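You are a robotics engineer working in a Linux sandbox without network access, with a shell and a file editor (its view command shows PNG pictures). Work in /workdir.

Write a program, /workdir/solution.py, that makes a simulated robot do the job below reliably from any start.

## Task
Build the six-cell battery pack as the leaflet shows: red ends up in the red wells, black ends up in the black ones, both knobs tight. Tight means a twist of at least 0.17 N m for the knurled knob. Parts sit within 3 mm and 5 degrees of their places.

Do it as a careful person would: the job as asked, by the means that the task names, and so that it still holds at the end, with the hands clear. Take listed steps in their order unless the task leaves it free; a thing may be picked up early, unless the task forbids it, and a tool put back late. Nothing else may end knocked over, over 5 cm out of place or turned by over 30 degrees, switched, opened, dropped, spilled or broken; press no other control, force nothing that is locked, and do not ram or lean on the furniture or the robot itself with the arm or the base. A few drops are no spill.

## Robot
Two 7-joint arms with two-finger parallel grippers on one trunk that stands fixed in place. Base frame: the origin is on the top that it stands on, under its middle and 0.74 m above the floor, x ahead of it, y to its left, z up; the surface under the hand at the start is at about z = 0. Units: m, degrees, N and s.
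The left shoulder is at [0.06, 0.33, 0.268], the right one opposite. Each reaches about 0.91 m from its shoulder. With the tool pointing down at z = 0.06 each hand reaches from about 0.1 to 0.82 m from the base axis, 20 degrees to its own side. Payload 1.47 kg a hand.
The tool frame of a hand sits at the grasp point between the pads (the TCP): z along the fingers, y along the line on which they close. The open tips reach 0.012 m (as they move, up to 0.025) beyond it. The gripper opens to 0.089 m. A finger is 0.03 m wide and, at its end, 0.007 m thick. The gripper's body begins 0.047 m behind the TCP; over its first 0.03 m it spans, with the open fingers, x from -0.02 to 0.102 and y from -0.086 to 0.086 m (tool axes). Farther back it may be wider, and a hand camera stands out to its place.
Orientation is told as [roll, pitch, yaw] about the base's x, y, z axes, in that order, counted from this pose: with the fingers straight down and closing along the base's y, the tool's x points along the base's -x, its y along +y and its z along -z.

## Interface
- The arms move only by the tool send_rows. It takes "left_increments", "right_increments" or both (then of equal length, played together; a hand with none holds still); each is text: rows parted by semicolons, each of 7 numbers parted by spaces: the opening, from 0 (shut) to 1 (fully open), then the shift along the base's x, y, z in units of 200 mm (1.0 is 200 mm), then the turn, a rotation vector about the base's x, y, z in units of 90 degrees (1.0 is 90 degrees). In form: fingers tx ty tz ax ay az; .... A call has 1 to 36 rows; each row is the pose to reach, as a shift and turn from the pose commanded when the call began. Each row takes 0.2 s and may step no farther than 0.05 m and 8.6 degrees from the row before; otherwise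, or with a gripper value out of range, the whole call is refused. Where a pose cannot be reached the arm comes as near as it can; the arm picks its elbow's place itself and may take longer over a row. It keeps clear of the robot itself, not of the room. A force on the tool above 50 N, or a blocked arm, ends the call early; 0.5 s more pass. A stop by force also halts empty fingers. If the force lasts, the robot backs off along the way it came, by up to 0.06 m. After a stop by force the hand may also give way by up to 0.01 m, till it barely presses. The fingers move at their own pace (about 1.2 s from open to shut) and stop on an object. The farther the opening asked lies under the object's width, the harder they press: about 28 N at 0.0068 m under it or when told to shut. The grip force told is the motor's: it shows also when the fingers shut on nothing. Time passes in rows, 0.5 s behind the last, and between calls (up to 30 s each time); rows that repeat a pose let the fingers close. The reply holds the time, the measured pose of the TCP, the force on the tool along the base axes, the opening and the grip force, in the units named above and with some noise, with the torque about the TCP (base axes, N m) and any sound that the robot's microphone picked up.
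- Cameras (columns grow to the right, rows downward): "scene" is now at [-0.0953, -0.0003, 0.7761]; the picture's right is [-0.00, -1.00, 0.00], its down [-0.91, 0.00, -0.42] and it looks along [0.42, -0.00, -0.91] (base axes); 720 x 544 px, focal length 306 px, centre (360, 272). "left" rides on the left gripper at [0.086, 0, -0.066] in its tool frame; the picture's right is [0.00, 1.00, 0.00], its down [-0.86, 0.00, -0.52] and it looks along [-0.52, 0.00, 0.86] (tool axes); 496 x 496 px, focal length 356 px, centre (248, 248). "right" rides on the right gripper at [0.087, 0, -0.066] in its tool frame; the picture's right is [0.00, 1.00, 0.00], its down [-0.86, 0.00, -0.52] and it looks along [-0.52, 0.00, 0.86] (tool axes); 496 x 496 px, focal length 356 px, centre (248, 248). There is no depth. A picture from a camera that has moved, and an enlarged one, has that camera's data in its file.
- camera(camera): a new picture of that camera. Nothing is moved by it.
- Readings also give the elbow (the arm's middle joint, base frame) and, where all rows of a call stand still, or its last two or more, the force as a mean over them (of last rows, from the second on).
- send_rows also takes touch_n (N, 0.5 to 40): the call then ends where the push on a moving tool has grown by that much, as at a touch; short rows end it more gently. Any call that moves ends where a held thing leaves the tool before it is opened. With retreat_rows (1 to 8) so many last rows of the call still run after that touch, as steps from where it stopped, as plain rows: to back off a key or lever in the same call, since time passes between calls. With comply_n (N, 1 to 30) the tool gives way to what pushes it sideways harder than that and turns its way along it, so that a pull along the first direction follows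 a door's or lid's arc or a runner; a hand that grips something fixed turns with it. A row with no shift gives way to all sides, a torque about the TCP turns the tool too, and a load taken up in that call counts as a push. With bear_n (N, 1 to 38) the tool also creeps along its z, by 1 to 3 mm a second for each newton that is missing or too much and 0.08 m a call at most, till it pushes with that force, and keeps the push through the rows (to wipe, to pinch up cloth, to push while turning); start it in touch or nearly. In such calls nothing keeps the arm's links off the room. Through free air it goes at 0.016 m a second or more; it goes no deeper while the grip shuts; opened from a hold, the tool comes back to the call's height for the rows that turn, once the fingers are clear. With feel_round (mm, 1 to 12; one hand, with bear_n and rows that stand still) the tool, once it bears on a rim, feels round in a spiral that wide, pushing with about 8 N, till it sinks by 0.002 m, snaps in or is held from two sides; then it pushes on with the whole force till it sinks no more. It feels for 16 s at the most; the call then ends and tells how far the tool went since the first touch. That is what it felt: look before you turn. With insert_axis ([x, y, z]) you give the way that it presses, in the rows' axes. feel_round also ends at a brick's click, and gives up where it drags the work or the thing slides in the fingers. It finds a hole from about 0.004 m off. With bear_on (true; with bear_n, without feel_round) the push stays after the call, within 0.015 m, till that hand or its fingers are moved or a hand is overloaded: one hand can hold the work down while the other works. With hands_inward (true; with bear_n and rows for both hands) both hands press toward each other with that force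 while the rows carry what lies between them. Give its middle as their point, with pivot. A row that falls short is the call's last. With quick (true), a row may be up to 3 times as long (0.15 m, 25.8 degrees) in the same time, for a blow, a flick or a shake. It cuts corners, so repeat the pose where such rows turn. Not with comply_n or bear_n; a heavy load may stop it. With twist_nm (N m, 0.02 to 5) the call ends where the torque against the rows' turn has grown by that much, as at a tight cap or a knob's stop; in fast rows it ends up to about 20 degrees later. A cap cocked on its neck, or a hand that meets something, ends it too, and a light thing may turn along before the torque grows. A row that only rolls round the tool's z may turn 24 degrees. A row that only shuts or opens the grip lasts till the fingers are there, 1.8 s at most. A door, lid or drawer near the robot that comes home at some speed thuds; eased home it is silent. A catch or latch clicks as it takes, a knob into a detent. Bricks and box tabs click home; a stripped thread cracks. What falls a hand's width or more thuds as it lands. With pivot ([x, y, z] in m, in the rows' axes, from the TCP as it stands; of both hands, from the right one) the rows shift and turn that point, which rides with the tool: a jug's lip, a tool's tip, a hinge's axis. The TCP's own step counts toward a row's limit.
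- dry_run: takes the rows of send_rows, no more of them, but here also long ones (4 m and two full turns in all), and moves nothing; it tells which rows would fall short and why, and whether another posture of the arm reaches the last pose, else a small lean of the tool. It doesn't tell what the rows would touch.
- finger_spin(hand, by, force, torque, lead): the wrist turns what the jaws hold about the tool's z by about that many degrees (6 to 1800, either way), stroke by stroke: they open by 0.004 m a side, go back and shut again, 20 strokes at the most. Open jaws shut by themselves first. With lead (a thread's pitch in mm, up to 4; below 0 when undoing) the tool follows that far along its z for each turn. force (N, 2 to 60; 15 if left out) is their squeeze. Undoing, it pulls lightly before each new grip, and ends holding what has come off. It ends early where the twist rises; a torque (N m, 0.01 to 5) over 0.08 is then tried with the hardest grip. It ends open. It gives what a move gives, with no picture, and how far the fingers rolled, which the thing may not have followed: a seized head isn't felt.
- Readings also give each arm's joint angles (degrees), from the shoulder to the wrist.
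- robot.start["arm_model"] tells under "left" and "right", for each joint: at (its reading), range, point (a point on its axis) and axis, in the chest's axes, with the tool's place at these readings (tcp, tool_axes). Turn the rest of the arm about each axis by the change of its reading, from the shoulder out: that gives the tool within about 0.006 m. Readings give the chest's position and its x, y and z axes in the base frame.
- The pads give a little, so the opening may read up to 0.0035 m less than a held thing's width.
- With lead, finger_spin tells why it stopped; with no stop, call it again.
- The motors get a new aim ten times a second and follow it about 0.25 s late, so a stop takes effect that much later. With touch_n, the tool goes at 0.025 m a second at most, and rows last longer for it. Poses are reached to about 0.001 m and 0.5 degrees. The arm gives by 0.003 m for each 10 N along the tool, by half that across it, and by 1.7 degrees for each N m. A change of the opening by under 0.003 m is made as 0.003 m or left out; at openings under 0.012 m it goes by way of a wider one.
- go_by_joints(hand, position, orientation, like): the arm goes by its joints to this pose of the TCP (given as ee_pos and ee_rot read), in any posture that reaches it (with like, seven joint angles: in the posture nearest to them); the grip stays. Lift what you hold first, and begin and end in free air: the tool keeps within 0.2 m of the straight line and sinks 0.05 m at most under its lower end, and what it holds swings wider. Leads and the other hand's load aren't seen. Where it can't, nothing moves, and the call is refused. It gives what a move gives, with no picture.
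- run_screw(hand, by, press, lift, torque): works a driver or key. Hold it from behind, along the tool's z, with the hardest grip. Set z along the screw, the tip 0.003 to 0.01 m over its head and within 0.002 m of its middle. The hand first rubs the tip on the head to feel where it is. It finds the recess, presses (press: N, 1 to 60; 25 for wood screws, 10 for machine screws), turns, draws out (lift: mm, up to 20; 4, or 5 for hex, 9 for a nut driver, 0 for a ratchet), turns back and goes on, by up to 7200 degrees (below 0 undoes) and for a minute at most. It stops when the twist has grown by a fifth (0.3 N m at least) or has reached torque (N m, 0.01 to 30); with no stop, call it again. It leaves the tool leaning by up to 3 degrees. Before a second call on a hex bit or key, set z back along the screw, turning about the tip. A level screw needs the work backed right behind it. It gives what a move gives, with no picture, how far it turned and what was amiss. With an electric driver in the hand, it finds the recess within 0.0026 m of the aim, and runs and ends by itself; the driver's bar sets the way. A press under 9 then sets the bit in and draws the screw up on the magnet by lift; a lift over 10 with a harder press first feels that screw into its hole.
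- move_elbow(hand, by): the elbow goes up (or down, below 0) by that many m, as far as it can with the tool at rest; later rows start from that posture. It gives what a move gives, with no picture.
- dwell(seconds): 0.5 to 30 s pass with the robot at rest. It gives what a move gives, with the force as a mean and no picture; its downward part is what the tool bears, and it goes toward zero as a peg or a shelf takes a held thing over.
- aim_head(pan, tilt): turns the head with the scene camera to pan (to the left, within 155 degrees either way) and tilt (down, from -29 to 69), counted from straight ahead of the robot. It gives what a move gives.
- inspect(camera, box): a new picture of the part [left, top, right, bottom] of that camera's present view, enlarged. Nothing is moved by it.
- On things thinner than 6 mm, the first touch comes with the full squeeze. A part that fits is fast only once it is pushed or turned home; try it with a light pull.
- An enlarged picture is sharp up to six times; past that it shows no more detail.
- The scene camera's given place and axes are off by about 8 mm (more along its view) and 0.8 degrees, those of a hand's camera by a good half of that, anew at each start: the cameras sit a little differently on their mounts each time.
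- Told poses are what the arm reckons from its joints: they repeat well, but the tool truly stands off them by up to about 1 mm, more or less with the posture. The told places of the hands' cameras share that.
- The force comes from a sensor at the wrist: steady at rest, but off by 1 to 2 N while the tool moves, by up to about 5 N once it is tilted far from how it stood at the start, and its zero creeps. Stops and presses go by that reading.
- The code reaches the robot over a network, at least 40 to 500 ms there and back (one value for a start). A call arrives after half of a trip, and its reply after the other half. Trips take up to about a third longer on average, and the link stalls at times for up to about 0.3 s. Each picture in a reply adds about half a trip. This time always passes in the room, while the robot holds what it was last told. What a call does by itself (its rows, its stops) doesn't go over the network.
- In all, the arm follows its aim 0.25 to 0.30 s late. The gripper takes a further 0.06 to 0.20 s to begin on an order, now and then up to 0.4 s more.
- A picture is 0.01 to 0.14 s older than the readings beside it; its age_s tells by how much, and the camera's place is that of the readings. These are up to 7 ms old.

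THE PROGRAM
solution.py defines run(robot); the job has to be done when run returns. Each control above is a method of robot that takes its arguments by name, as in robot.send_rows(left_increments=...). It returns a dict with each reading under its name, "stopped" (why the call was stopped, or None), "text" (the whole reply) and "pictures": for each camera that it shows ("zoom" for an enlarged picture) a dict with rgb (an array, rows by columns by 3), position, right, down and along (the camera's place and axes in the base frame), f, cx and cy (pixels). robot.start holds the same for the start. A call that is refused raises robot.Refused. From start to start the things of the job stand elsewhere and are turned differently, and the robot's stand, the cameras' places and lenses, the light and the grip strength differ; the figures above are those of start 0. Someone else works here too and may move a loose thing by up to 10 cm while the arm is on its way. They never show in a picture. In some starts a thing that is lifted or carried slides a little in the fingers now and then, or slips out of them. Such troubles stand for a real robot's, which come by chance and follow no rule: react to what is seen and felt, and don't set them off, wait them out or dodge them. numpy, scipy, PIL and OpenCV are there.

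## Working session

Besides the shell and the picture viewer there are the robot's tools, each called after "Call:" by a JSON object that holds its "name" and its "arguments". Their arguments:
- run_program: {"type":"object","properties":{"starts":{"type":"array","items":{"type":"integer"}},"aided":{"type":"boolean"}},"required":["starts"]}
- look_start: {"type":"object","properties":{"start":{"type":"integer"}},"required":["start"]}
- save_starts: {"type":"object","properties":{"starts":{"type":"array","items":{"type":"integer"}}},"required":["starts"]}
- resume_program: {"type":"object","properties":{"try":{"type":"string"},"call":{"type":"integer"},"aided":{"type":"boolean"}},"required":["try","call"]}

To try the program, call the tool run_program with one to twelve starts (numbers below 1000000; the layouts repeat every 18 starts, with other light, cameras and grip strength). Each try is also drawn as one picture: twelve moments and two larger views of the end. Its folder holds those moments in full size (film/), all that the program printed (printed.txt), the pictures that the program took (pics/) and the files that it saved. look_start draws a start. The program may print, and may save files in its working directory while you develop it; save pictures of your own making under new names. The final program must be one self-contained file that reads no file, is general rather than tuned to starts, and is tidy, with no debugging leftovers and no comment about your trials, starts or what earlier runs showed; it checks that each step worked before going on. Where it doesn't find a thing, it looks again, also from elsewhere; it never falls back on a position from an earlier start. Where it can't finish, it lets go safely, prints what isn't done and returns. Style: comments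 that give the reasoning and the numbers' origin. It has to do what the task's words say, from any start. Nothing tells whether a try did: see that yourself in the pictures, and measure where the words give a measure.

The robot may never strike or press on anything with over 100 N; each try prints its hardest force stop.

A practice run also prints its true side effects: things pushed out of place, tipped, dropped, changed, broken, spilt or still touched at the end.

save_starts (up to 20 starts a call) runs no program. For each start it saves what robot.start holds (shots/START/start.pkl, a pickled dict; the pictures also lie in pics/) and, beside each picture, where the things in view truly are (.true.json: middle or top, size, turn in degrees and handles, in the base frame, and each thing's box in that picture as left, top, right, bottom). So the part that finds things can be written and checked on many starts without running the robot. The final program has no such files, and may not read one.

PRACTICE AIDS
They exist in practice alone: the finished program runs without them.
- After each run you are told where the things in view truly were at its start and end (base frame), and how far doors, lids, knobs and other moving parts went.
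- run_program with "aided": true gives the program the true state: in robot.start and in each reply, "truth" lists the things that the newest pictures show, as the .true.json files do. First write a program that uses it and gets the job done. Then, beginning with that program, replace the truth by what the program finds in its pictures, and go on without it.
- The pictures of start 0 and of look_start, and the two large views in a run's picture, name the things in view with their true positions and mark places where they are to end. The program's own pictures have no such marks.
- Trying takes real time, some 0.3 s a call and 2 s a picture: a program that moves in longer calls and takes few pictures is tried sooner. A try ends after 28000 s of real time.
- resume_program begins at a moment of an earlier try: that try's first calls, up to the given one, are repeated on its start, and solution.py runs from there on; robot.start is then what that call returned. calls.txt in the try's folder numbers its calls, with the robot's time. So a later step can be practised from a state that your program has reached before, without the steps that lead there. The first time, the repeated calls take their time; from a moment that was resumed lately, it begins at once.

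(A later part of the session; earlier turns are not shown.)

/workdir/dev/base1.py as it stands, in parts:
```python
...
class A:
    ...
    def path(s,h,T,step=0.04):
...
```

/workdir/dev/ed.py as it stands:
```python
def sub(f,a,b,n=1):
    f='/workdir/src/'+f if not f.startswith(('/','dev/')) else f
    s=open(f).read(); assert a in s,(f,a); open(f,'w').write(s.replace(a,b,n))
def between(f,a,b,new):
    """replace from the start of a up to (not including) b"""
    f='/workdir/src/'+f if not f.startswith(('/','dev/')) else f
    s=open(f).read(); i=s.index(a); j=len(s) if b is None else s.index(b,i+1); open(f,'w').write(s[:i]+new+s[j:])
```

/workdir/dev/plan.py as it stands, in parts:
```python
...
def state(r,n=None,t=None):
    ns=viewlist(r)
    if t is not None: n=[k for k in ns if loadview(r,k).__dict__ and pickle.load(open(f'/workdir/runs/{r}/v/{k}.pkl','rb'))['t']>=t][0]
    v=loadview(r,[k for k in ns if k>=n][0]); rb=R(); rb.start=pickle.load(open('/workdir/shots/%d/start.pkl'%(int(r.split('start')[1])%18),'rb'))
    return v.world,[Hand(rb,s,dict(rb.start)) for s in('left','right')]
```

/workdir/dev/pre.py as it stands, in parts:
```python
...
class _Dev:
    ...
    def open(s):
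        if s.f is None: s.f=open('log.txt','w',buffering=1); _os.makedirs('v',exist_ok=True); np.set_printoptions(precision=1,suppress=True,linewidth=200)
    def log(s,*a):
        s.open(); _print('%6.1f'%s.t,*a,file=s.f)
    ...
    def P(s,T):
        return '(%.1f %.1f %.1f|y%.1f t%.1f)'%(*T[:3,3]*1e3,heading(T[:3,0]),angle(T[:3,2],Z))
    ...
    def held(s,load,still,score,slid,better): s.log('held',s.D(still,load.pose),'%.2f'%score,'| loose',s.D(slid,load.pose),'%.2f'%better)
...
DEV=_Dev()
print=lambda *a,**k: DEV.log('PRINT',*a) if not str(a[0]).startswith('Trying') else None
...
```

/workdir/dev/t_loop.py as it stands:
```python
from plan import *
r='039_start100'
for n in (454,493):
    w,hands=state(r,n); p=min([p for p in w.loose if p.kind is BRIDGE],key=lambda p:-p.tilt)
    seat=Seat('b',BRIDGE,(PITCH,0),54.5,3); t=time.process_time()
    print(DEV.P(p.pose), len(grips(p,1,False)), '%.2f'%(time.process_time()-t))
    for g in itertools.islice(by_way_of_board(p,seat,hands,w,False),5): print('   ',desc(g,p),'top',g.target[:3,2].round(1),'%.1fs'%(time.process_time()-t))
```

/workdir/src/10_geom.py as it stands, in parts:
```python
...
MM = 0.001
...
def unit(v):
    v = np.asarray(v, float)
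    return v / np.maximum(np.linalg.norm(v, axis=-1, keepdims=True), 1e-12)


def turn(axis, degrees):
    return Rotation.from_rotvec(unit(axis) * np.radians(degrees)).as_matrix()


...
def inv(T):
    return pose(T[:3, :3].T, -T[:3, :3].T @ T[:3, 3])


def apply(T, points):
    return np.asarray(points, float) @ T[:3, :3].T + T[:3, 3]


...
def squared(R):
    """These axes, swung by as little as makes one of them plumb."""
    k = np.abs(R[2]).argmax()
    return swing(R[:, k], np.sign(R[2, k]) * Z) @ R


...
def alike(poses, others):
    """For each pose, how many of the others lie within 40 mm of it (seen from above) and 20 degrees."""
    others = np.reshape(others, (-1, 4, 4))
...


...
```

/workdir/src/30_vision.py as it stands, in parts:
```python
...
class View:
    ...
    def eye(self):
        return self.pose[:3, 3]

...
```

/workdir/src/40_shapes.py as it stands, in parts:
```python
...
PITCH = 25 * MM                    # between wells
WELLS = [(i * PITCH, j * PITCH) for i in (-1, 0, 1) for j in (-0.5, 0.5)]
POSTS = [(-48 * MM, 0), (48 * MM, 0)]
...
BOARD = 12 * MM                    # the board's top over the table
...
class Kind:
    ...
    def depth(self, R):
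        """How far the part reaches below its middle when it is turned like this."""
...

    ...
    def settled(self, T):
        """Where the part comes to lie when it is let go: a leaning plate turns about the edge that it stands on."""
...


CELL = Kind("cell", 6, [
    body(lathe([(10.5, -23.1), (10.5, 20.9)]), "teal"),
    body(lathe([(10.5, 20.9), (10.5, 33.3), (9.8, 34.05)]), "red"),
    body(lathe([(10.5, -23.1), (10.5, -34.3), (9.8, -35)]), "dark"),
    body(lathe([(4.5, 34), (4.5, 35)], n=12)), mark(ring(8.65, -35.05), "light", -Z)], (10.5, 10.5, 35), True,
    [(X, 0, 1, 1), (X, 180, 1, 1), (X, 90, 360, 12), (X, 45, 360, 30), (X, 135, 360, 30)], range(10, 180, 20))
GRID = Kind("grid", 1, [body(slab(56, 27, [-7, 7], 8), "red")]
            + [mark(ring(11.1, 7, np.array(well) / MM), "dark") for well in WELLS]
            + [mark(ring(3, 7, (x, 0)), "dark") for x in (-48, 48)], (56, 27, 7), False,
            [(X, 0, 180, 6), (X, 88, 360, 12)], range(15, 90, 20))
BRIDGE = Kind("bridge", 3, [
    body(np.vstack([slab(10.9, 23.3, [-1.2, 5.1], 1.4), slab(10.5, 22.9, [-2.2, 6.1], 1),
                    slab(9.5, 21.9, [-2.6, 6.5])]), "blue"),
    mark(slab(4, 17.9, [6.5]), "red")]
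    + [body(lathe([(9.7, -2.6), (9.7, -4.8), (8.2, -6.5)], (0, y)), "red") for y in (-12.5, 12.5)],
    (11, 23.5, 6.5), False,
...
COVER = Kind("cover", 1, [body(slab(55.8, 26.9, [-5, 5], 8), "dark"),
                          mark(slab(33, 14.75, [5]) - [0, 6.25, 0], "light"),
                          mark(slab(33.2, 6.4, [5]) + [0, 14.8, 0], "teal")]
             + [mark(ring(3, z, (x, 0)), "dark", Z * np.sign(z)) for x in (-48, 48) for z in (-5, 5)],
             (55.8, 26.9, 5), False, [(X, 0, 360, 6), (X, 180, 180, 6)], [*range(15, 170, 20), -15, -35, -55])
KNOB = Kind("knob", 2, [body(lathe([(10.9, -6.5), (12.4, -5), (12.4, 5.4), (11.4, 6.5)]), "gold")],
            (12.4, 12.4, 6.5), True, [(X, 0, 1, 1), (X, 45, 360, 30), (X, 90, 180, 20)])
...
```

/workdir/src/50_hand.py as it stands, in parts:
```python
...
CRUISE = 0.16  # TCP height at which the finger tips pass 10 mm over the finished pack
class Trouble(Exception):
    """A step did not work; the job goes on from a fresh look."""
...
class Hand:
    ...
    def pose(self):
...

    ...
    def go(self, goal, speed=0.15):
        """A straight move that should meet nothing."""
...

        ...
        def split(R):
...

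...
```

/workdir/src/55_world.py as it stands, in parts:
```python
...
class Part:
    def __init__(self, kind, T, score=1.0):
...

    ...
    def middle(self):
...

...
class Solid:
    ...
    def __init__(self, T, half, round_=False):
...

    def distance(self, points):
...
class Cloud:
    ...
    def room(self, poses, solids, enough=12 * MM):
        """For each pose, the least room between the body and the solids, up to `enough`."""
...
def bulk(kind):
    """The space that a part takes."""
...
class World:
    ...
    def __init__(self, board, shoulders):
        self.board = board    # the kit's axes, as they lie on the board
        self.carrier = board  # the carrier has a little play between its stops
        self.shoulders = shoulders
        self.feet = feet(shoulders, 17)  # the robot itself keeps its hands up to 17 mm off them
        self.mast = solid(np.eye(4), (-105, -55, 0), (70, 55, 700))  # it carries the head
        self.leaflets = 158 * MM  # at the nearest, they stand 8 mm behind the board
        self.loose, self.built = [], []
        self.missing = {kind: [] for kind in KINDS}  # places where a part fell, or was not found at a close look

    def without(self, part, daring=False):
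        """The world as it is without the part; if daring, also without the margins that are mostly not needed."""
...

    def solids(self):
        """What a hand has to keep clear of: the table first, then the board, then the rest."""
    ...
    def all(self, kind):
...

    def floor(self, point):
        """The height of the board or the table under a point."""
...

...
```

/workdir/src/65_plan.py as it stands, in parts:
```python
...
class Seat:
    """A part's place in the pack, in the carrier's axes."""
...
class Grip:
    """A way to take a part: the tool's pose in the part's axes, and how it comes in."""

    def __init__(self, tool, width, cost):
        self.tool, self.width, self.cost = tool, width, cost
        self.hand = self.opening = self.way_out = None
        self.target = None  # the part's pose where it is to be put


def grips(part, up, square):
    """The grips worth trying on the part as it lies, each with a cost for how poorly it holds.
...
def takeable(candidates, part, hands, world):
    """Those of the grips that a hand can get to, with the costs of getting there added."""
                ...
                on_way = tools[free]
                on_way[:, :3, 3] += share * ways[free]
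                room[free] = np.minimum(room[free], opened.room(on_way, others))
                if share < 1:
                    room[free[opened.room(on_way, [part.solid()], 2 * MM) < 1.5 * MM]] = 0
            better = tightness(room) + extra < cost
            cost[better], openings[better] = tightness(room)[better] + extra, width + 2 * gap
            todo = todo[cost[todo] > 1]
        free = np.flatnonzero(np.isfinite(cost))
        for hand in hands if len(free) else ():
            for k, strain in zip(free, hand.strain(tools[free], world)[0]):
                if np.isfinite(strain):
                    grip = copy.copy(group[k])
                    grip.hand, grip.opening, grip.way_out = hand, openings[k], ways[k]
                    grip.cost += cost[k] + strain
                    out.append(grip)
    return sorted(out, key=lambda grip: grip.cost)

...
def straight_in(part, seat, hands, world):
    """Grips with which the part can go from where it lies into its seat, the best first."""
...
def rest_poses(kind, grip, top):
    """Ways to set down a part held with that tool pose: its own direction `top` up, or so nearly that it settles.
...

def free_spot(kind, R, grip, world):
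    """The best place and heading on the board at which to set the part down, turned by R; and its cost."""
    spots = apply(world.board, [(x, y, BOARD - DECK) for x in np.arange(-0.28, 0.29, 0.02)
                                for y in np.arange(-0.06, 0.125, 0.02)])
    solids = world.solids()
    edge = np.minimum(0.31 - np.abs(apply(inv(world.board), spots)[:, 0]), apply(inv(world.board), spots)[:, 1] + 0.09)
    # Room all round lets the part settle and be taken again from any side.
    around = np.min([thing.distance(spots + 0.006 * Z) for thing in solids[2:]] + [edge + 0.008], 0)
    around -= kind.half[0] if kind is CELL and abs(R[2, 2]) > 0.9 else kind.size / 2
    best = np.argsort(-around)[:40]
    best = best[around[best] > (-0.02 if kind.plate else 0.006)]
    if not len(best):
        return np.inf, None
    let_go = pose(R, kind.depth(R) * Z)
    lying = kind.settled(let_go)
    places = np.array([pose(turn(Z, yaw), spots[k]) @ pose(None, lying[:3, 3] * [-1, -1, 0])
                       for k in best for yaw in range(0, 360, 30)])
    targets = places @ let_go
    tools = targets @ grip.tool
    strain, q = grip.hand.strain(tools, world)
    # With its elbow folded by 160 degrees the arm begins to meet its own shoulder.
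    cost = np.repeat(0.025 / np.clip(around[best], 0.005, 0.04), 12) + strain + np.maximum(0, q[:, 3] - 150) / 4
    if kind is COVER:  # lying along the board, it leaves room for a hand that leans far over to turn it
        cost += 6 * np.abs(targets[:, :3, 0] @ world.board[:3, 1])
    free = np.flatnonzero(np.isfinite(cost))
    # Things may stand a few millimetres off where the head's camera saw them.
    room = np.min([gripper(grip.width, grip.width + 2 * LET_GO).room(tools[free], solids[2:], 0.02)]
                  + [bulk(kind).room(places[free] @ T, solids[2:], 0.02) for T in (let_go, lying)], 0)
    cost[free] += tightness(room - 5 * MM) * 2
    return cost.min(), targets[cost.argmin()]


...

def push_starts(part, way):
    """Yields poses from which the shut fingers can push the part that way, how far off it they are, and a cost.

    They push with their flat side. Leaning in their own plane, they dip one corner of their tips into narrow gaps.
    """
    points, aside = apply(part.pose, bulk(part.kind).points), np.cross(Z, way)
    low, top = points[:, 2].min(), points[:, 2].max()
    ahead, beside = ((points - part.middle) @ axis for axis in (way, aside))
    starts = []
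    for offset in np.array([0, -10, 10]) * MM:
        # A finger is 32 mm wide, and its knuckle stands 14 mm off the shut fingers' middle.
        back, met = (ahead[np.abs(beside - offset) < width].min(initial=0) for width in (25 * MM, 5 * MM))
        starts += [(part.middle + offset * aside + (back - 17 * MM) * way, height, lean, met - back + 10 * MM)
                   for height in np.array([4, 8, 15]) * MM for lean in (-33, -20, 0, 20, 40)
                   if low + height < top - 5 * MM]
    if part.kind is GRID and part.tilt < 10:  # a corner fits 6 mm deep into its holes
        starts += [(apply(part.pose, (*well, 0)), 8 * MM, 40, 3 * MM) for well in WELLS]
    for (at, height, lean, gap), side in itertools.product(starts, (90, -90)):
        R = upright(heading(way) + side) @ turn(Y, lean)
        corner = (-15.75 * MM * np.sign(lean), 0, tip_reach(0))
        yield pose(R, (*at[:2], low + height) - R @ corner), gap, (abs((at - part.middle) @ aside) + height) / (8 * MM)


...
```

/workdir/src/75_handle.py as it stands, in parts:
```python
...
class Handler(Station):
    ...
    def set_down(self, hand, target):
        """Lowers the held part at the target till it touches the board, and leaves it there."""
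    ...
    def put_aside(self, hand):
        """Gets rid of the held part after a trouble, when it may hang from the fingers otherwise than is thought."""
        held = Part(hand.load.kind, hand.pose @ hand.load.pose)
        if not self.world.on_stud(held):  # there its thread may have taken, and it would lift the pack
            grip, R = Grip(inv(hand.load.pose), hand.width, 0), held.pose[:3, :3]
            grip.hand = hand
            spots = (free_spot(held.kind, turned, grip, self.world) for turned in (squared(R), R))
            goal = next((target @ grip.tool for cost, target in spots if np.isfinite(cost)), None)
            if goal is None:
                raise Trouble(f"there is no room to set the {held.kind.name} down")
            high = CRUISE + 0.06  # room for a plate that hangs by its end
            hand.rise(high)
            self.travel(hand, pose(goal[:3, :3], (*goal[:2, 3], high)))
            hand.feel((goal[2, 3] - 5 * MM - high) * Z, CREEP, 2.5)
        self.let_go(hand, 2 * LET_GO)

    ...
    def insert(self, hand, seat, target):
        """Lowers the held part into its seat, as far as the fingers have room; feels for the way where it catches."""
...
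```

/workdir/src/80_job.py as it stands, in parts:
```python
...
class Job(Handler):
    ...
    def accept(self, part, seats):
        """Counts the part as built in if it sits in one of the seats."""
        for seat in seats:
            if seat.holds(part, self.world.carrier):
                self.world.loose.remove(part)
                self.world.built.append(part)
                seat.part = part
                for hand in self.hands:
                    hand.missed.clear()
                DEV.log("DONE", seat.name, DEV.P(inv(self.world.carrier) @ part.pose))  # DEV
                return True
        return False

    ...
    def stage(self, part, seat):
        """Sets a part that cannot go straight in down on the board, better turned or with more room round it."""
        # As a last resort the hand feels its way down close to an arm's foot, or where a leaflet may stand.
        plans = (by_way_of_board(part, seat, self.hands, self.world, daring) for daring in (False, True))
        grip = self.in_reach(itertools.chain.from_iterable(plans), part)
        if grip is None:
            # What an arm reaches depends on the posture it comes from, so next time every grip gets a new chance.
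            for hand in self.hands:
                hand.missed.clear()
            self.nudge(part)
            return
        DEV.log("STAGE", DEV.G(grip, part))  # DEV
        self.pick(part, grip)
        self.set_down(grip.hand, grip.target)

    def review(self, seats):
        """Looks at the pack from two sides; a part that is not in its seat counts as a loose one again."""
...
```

```bash
cd /workdir; python3 - <<'E'
import sys; sys.path.insert(0,'dev')
from ed import sub,between
sub('65_plan.py','''    def __init__(self, tool, width, cost):
        self.tool, self.width, self.cost = tool, width, cost
        self.hand = self.opening = self.way_out = None
        self.target = None  # the part's pose where it is to be put
''','''    def __init__(self, tool, width, cost, target=None):
        self.tool, self.width, self.cost = tool, width, cost
        self.target = target  # the part's pose where it is to be put; only its turn till a place is chosen
        self.hand = self.opening = self.way_out = None
''')
sub('65_plan.py','''def free_spot(kind, R, grip, world):
    """The best place and heading on the board at which to set the part down, turned by R; and its cost."""
''','''def free_spots(kind, R, grip, world):
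    """Places and headings on the board at which to set the part down, turned by R: costs and poses, the best first."""
''')
sub('65_plan.py','''    if not len(best):
        return np.inf, None
''','''    if not len(best):
        return []
''')
sub('65_plan.py','''    free = np.flatnonzero(np.isfinite(cost))
    # Things may stand''','''    for place in world.staged:  # a part that has to be set down again is better off elsewhere
        cost += 2 * (np.linalg.norm(targets[:, :3, 3] - place, axis=1) < 0.03)
    free = np.flatnonzero(np.isfinite(cost))
    # Things may stand''')
between('65_plan.py','''    return cost.min(), targets[cost.argmin()]''','''def push_starts''','''    return [(cost[k], targets[k]) for k in np.argsort(cost) if np.isfinite(cost[k])]


def turnings(part, up, way):
    """Grips with which the part can be set down, the best first: right way up (way 1), on its side (0) or upside down."""
    kind, out = part.kind, []
    for grip in grips(part, up, False):
        top, along = way * up * Z, grip.tool[:3, 2]
        if way == 0:
            axis = unit(along * [1, 1, 0] + 1e-9) if kind.round else Y if kind.plate else X
            # A plate would stand on its edge for good; leaning by 33 degrees, it sinks onto its face when let go.
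            top = unit(0.65 * up * kind.plate * Z - axis * np.sign(along @ axis + 1e-9))
        if abs(top @ grip.tool[:3, 1]) < (0.6 if kind.plate else 0.5):
            out += [Grip(grip.tool, grip.width, grip.cost + cost, R) for cost, R in rest_poses(kind, grip, top)]
    return sorted(out, key=lambda grip: grip.cost)


def leads_on(kind, target, seat, hands, world):
    """Whether a part that is set down at the target can be taken from there into its seat, or turned further."""
    lying = kind.settled(target)
    R = squared(lying[:3, :3])
    part, way = Part(kind, pose(R, (*lying[:2, 3], BOARD + kind.depth(R)))), round(seat.up * R[2, 2])
    if way == 1:
        return bool(straight_in(part, seat, hands, world))
    return any(takeable(turnings(part, seat.up, better)[:300], part, hands, world) for better in range(way + 1, 2))


def by_way_of_board(part, seat, hands, world, daring):
    """Yields grips with which the part can be set down on the board nearer to the way it goes in."""
    kind, world, dead_ends, last_resorts = part.kind, world.without(part), [], []
    # Right way up if a grip allows it; else onto its side; else just to a place with more room.
    for way in (1, 0, -1) if seat.up * part.pose[2, 2] < -0.5 else (1, 0):
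        options = turnings(part, seat.up, way)
        for first in range(0, len(options), 300):
            plans, tried = [], []
            for grip in takeable(options[first:first + 300], part, hands, world.without(part, daring)):
                # Grips that differ only in depth would find the same places.
                axes = grip.target @ grip.tool[:3, :3]
                if len(tried) < 8 and not any(hand is grip.hand and np.abs(axes[2] - row).max() < 0.1
                                              for hand, row in tried):
                    tried.append((grip.hand, axes[2]))
                    plans += [(grip.cost + cost, grip, T) for cost, T in free_spots(kind, grip.target, grip, world)]
            offered = []
            for cost, grip, target in sorted(plans, key=lambda plan: plan[0]):
                if grip not in offered and len(dead_ends) < 24 and not alike(target[None], dead_ends):
                    plan = copy.copy(grip)
                    plan.cost, plan.target = cost, target
                    if leads_on(kind, target, seat, hands, world):
                        offered.append(grip)
                        yield plan
                    else:
                        dead_ends.append(target)
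                        last_resorts.append(plan)
    yield from sorted(last_resorts, key=lambda plan: plan.cost)


''')
sub('55_world.py','''        self.loose, self.built = [], []
''','''        self.loose, self.built = [], []
        self.staged = []  # where parts were set down since the last one was built in
''')
sub('75_handle.py','''            spots = (free_spot(held.kind, turned, grip, self.world) for turned in (squared(R), R))
            goal = next((target @ grip.tool for cost, target in spots if np.isfinite(cost)), None)
            if goal is None:
                raise Trouble(f"there is no room to set the {held.kind.name} down")
            high = CRUISE + 0.06  # room for a plate that hangs by its end
''','''            spots = free_spots(held.kind, squared(R), grip, self.world) or free_spots(held.kind, R, grip, self.world)
            if not spots:
                raise Trouble(f"there is no room to set the {held.kind.name} down")
            goal, high = spots[0][1] @ grip.tool, CRUISE + 0.06  # room for a plate that hangs by its end
''')
sub('80_job.py','''                seat.part = part
                for hand in self.hands:''','''                self.world.staged.clear()
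                seat.part = part
                for hand in self.hands:''')
sub('80_job.py','''        self.set_down(grip.hand, grip.target)
''','''        self.set_down(grip.hand, grip.target)
        self.world.staged.append(grip.target[:3, 3])
''')
E
awk 'length>120 && !/# DEV/' src/*.py; cd dev; export OMP_NUM_THREADS=1; python3 t_loop.py
```

```text
    """Grips with which the part can be set down, the best first: right way up (way 1), on its side (0) or upside down."""
(212.2 -213.2 10.7|y176.5 t90.0) 3426 0.09
    l c20.0 w47 gap6 lean+0/+0 yaw176 -> (420 -180 t24) lean+65/+0 yaw30 top [0.4 0.2 0.9] 1.3s
    l c8.7 w13 gap6 lean+0/+0 yaw-93 -> (400 59 t89) lean+0/+0 yaw30 top [ 0.5 -0.9  0. ] 4.3s
    l c9.2 w13 gap6 lean+9/+0 yaw-93 -> (400 -80 t89) lean+10/+0 yaw-59 top [-0.9 -0.5  0. ] 4.7s
    l c9.6 w47 gap6 lean-9/+0 yaw-3 -> (400 -100 t89) lean-9/+0 yaw-120 top [0.5 0.9 0. ] 6.0s
    r c6.8 w13 gap6 lean-19/+0 yaw86 -> (400 -120 t89) lean-20/+0 yaw90 top [-1.  0.  0.] 8.1s
(401.0 59.1 23.1|y62.7 t90.1) 3426 0.07
    r c4.1 w13 gap6 lean+0/+0 yaw0 -> (400 -80 t89) lean+0/+0 yaw0 top [-0. -1.  0.] 4.3s
    l c4.2 w13 gap6 lean+0/+0 yaw0 -> (400 -80 t89) lean+0/+0 yaw-59 top [-0.9 -0.5  0. ] 4.7s
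    r c4.9 w13 gap6 lean-9/+0 yaw0 -> (400 -100 t89) lean-10/+0 yaw59 top [ 0.9 -0.5  0. ] 5.1s
    l c5.0 w13 gap6 lean-9/+0 yaw0 -> (400 59 t89) lean-10/+0 yaw30 top [ 0.5 -0.9  0. ] 5.6s
    r c5.0 w13 gap6 lean+9/+0 yaw0 -> (400 -80 t89) lean+9/+0 yaw0 top [-0. -1.  0.] 6.0s
```

```bash
cd /workdir; python3 - <<'E'
import sys; sys.path.insert(0,'dev')
from ed import sub,between
sub('65_plan.py','''"""Grips with which the part can be set down, the best first: right way up (way 1), on its side (0) or upside down."""''','''"""Grips for setting the part down, the best first: right way up (way 1), on its side (0) or upside down (-1)."""''')
sub('65_plan.py','''    kind, world, dead_ends, last_resorts = part.kind, world.without(part), [], []
''','''    kind, world, last_resorts = part.kind, world.without(part), []
''')
sub('65_plan.py','''        options = turnings(part, seat.up, way)
''','''        options, dead_ends = turnings(part, seat.up, way), []
''')
E
awk 'length>120 && !/# DEV/' src/*.py
cat > dev/t_chain.py <<'E'
from plan import *
rng=np.random.default_rng(int(sys.argv[1])); N=int(sys.argv[2])
runs=[os.path.basename(r) for r in sorted(glob.glob('/workdir/runs/03[79]_*'))]
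def world_at(r,kind):
    L=[l.split() for l in open(f'/workdir/runs/{r}/log.txt')]; n=None; out=[]
    for l in L:
        if len(l)>2 and l[2]=='view': n=int(l[1][1:])
        if len(l)>2 and l[1]=='examined' and l[2]==kind.name: out.append(n)
    return state(r,out[rng.integers(len(out))]) if out else None
for it in range(N):
    kind=[CELL,CELL,BRIDGE,BRIDGE,BRIDGE,KNOB,KNOB,GRID,COVER][rng.integers(9)]; r=runs[rng.integers(len(runs))]
    s=world_at(r,kind)
    if s is None: continue
    w,hands=s; mine=[p for p in w.loose if p.kind is kind]
    if not mine: continue
    w.loose.remove(mine[0])
    if kind is CELL:
        free=[k for k in range(6) if all(np.linalg.norm(apply(inv(w.carrier),b.middle)[:2]-WELLS[k])>0.01 for b in w.built)]
        seat=Seat('c',CELL,WELLS[free[rng.integers(len(free))]],13,22,bool(rng.integers(2)))
    elif kind is BRIDGE:
        free=[k for k in range(3) if all(abs(apply(inv(w.carrier),b.middle)[0]-(k-1)*PITCH)>0.01 for b in w.built if b.kind is BRIDGE)]
        seat=Seat('b',BRIDGE,((free[0]-1)*PITCH,0),54.5,3)
    elif kind is KNOB:
        free=[k for k in range(2) if all(abs(apply(inv(w.carrier),b.middle)[0]-POSTS[k][0])>0.01 for b in w.built if b.kind is KNOB)]
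        seat=Seat('k',KNOB,POSTS[free[0]],77,5)
    else: seat=Seat('g',GRID,(0,0),44.5,38) if kind is GRID else Seat('v',COVER,(0,0),65.5,15)
    for _ in range(500):
        R=turn(Z,rng.uniform(0,360))@[np.eye(3),turn(X,180),turn(X,90) if kind is not BRIDGE else turn(Y,90)][rng.integers(3 if not kind.plate else 2)]
        at=apply(w.board,(rng.uniform(-.37,.37),rng.uniform(-.16,.13),0)); T=pose(R,(*at[:2],w.floor(at)+kind.depth(R)))
        pts=apply(T,bulk(kind).points)
        if len({w.floor(q) for q in pts[::7]})==1 and min(o.distance(pts).min() for o in w.solids()[1:] if not(o is w.solids()[1]))>-1 and min(o.distance(pts).min() for o in w.solids()[2:])>0.008 and w.solids()[1].distance(pts).min()>-0.001: break
    p=Part(kind,T); w.loose.append(p); story=[]; t=time.process_time(); first=DEV.P(p.pose)
    for k in range(6):
        if straight_in(p,seat,hands,w): story.append('IN'); break
        g=next(itertools.chain.from_iterable(by_way_of_board(p,seat,hands,w,d) for d in(False,True)),None)
        if g is None: story.append('NUDGE'); break
        L=kind.settled(g.target); R=squared(L[:3,:3]); p.pose=pose(R,(*L[:2,3],BOARD+kind.depth(R))); w.staged.append(g.target[:3,3])
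        story.append('%s%d,%d t%d'%(g.hand.side[0],*p.middle[:2]/MM,p.tilt))
    print(len(story),r,kind.name,seat.up,first,'>'.join(story),'%.0fs'%(time.process_time()-t),flush=True)
E
cd dev; export OMP_NUM_THREADS=1; (timeout 560 python3 t_chain.py 1 200 > /tmp/c1.txt 2>&1 &); timeout 560 python3 t_chain.py 2 200 > /tmp/c2.txt 2>&1; sleep 1; cat /tmp/c1.txt /tmp/c2.txt | awk '{print $1, ($0~/NUDGE/)?"nudge":"in"}' | sort | uniq -c; cat /tmp/c1.txt /tmp/c2.txt | awk '$1>3 || /NUDGE/ || /Error/'
```

```text
     25 1 in
     21 2 in
     13 3 in
      1 4 in
      2 5 in
      7 6 in
6 037_start97 grid 1 (337.5 -166.1 19.0|y-64.9 t180.0) r349,-130 t180>r349,-170 t180>r349,-210 t180>r329,-250 t180>r309,-290 t180>r349,-130 t180 117s
4 039_start103 bridge 1 (394.1 -128.5 18.5|y-47.8 t180.0) r399,-130 t180>r398,-170 t90>r358,-290 t0>IN 40s
5 037_start98 cell -1 (393.3 295.9 47.0|y-91.5 t0.0) l399,59 t0>l280,-240 t0>r280,-240 t90>r420,-220 t180>IN 41s
6 037_start89 cell -1 (288.1 373.4 47.0|y-27.4 t0.0) l399,162 t0>l400,102 t0>l400,102 t0>l400,142 t0>l400,102 t90>l340,-157 t180 67s
6 037_start90 bridge 1 (142.4 137.6 6.5|y-71.7 t180.0) r350,-100 t180>r350,-60 t180>r350,-20 t180>r350,19 t180>l350,59 t180>l350,-140 t180 190s
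5 037_start87 cell 1 (436.2 -19.8 47.0|y-132.3 t180.0) r360,-289 t180>r399,10 t180>r399,-29 t90>l279,250 t0>IN 42s
6 039_start106 grid 1 (167.2 -137.5 7.0|y17.1 t180.0) r399,-131 t180>r399,-171 t180>r399,-211 t180>r399,-131 t180>r399,-171 t180>r379,-251 t180 105s
6 037_start90 bridge 1 (242.8 367.3 6.5|y172.6 t180.0) l350,19 t180>r350,-80 t180>r350,-20 t180>r350,-120 t180>r350,-160 t90>r330,-220 t0 131s
6 037_start96 grid 1 (407.4 31.1 19.0|y-78.5 t180.0) r400,-119 t180>r400,-79 t180>r400,-159 t180>r400,-79 t180>r400,-119 t180>r400,-159 t180 100s
6 037_start90 knob 1 (143.1 -56.2 6.5|y-52.1 t180.0) r350,-240 t180>r350,-60 t180>r350,-140 t180>r350,-180 t180>r310,-220 t180>r310,-160 t180 71s
```

```bash
cd /workdir; python3 - <<'E'
import sys; sys.path.insert(0,'dev')
from ed import sub,between
between('65_plan.py','''    return any(takeable(turnings''','''def push_starts''','''    options = [grip for better in range(way + 1, 2) for grip in turnings(part, seat.up, better)]
    return bool(takeable(options[::len(options) // 600 + 1], part, hands, world))


def by_way_of_board(part, seat, hands, world, daring):
    """Yields grips with which the part can be set down on the board nearer to the way it goes in."""
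    kind, world = part.kind, world.without(part)
    # Right way up if a grip allows it; else onto its side; else just to a place with more room.
    for way in (1, 0, -1) if seat.up * part.pose[2, 2] < -0.5 else (1, 0):
        options, dead_ends = turnings(part, seat.up, way), []
        for first in range(0, len(options), 300):
            plans, tried = [], []
            for grip in takeable(options[first:first + 300], part, hands, world.without(part, daring)):
                # Grips that differ only in depth would find the same places.
                axes = grip.target @ grip.tool[:3, :3]
                if len(tried) < 8 and not any(hand is grip.hand and np.abs(axes[2] - row).max() < 0.1
                                              for hand, row in tried):
                    tried.append((grip.hand, axes[2]))
                    plans += [(grip.cost + cost, grip, T) for cost, T in free_spots(kind, grip.target, grip, world)]
            offered = []
            for cost, grip, target in sorted(plans, key=lambda plan: plan[0]):
                if grip in offered or len(dead_ends) > 20 or alike(target[None], [plan.target for plan in dead_ends]):
                    continue
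                plan = copy.copy(grip)
                plan.cost, plan.target = cost, target
                if leads_on(kind, target, seat, hands, world):
                    offered.append(grip)
                    yield plan
                else:
                    dead_ends.append(plan)
        yield from dead_ends


''')
E
sed -i 's/rng.integers(3 if not kind.plate else 2)/rng.integers(3 if not kind.plate else 2 if kind is COVER else 1)/' dev/t_chain.py
cd dev; export OMP_NUM_THREADS=1; (timeout 560 python3 t_chain.py 1 200 > /tmp/c1.txt 2>&1 &); timeout 560 python3 t_chain.py 2 200 > /tmp/c2.txt 2>&1; sleep 1; cat /tmp/c1.txt /tmp/c2.txt | awk '{print $1, ($0~/NUDGE/)?"nudge":"in"}' | sort | uniq -c; cat /tmp/c1.txt /tmp/c2.txt | awk '$1>3 || /NUDGE/ || /Error/'
```

```text
     48 1 in
      1 1 nudge
     45 2 in
     43 3 in
     13 4 in
      1 5 in
      7 6 in
4 037_start97 cell 1 (365.8 -3.2 47.0|y77.9 t180.0) r329,-290 t180>r349,9 t90>l229,249 t0>IN 25s
6 039_start99 knob 1 (402.8 51.7 18.5|y-152.7 t180.0) l399,-79 t180>r379,-159 t180>r399,-199 t180>r359,-199 t180>r399,-239 t180>r359,-239 t180 69s
4 037_start91 bridge 1 (196.7 -249.0 6.5|y118.6 t180.0) r398,-220 t180>r398,-260 t90>r398,-180 t0>IN 10s
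4 037_start95 cell -1 (317.4 124.5 47.0|y-76.5 t0.0) l400,-19 t0>r400,20 t90>l280,300 t180>IN 21s
4 037_start90 bridge 1 (112.3 -95.3 6.5|y46.9 t180.0) r350,-80 t180>l350,-140 t90>r350,-180 t0>IN 7s
6 037_start90 knob 1 (367.4 -132.5 18.5|y-98.5 t180.0) r350,-240 t180>r350,-160 t180>r350,-200 t180>r310,-220 t180>r310,-140 t180>r310,-180 t180 51s
4 037_start90 knob 1 (377.9 5.1 18.5|y113.8 t180.0) l350,59 t180>r330,-140 t90>r350,-180 t0>IN 19s
4 037_start94 cell -1 (349.9 -205.3 47.1|y-158.3 t0.0) r360,-240 t0>r400,-240 t89>r400,0 t180>IN 25s
4 039_start100 bridge 1 (414.4 -58.8 18.5|y-175.4 t180.0) r400,-120 t180>l400,-80 t90>r340,-240 t0>IN 11s
4 039_start108 bridge 1 (160.9 67.5 6.5|y-8.6 t180.0) l349,-79 t180>r329,-239 t90>r349,-159 t0>IN 9s
6 037_start89 cell 1 (438.6 132.8 47.0|y128.9 t180.0) l400,142 t180>l399,182 t180>l400,142 t180>l399,182 t180>l400,142 t180>l399,182 t180 92s
4 037_start88 cell -1 (367.1 140.9 47.0|y-33.1 t0.0) l399,10 t0>l399,-29 t89>r399,-69 t180>IN 27s
5 037_start96 cell -1 (250.4 -12.1 47.0|y173.6 t0.0) r400,-19 t0>l400,40 t0>l400,80 t90>l380,300 t180>IN 41s
6 039_start99 knob 1 (197.6 -183.6 6.5|y-16.9 t180.0) l399,-79 t180>r379,-159 t180>r399,-199 t180>r359,-199 t180>r399,-239 t180>r359,-239 t180 67s
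1 039_start108 grid 1 (112.2 -75.6 7.0|y-95.0 t0.0) NUDGE 2s
6 039_start108 cell 1 (308.8 -68.6 47.0|y110.5 t180.0) r349,-119 t180>r349,-159 t180>r309,-239 t180>r329,-199 t90>r229,-239 t0>IN 47s
4 037_start93 cell -1 (134.6 -101.8 35.0|y-58.4 t0.0) r310,-240 t0>r350,-240 t89>r350,0 t180>IN 22s
4 037_start90 bridge 1 (242.8 367.3 6.5|y172.6 t180.0) l350,-80 t180>l350,-140 t90>r330,-220 t0>IN 10s
4 039_start106 bridge 1 (162.4 41.4 6.5|y-34.0 t180.0) r399,-171 t180>r399,-211 t90>r399,-131 t0>IN 11s
4 037_start89 bridge 1 (372.1 216.0 18.5|y40.0 t180.0) l400,-17 t180>l400,22 t90>r300,-137 t0>IN 9s
6 037_start88 cell 1 (212.4 154.7 35.0|y-5.0 t180.0) l399,10 t180>r399,-29 t180>r399,-69 t180>r399,10 t180>r399,-29 t180>r399,-69 t180 88s
6 037_start93 knob 1 (137.0 -57.2 6.5|y-114.5 t180.0) r350,-240 t180>r350,-60 t180>r350,-140 t180>r350,-180 t180>r310,-220 t180>r310,-160 t180 80s
```

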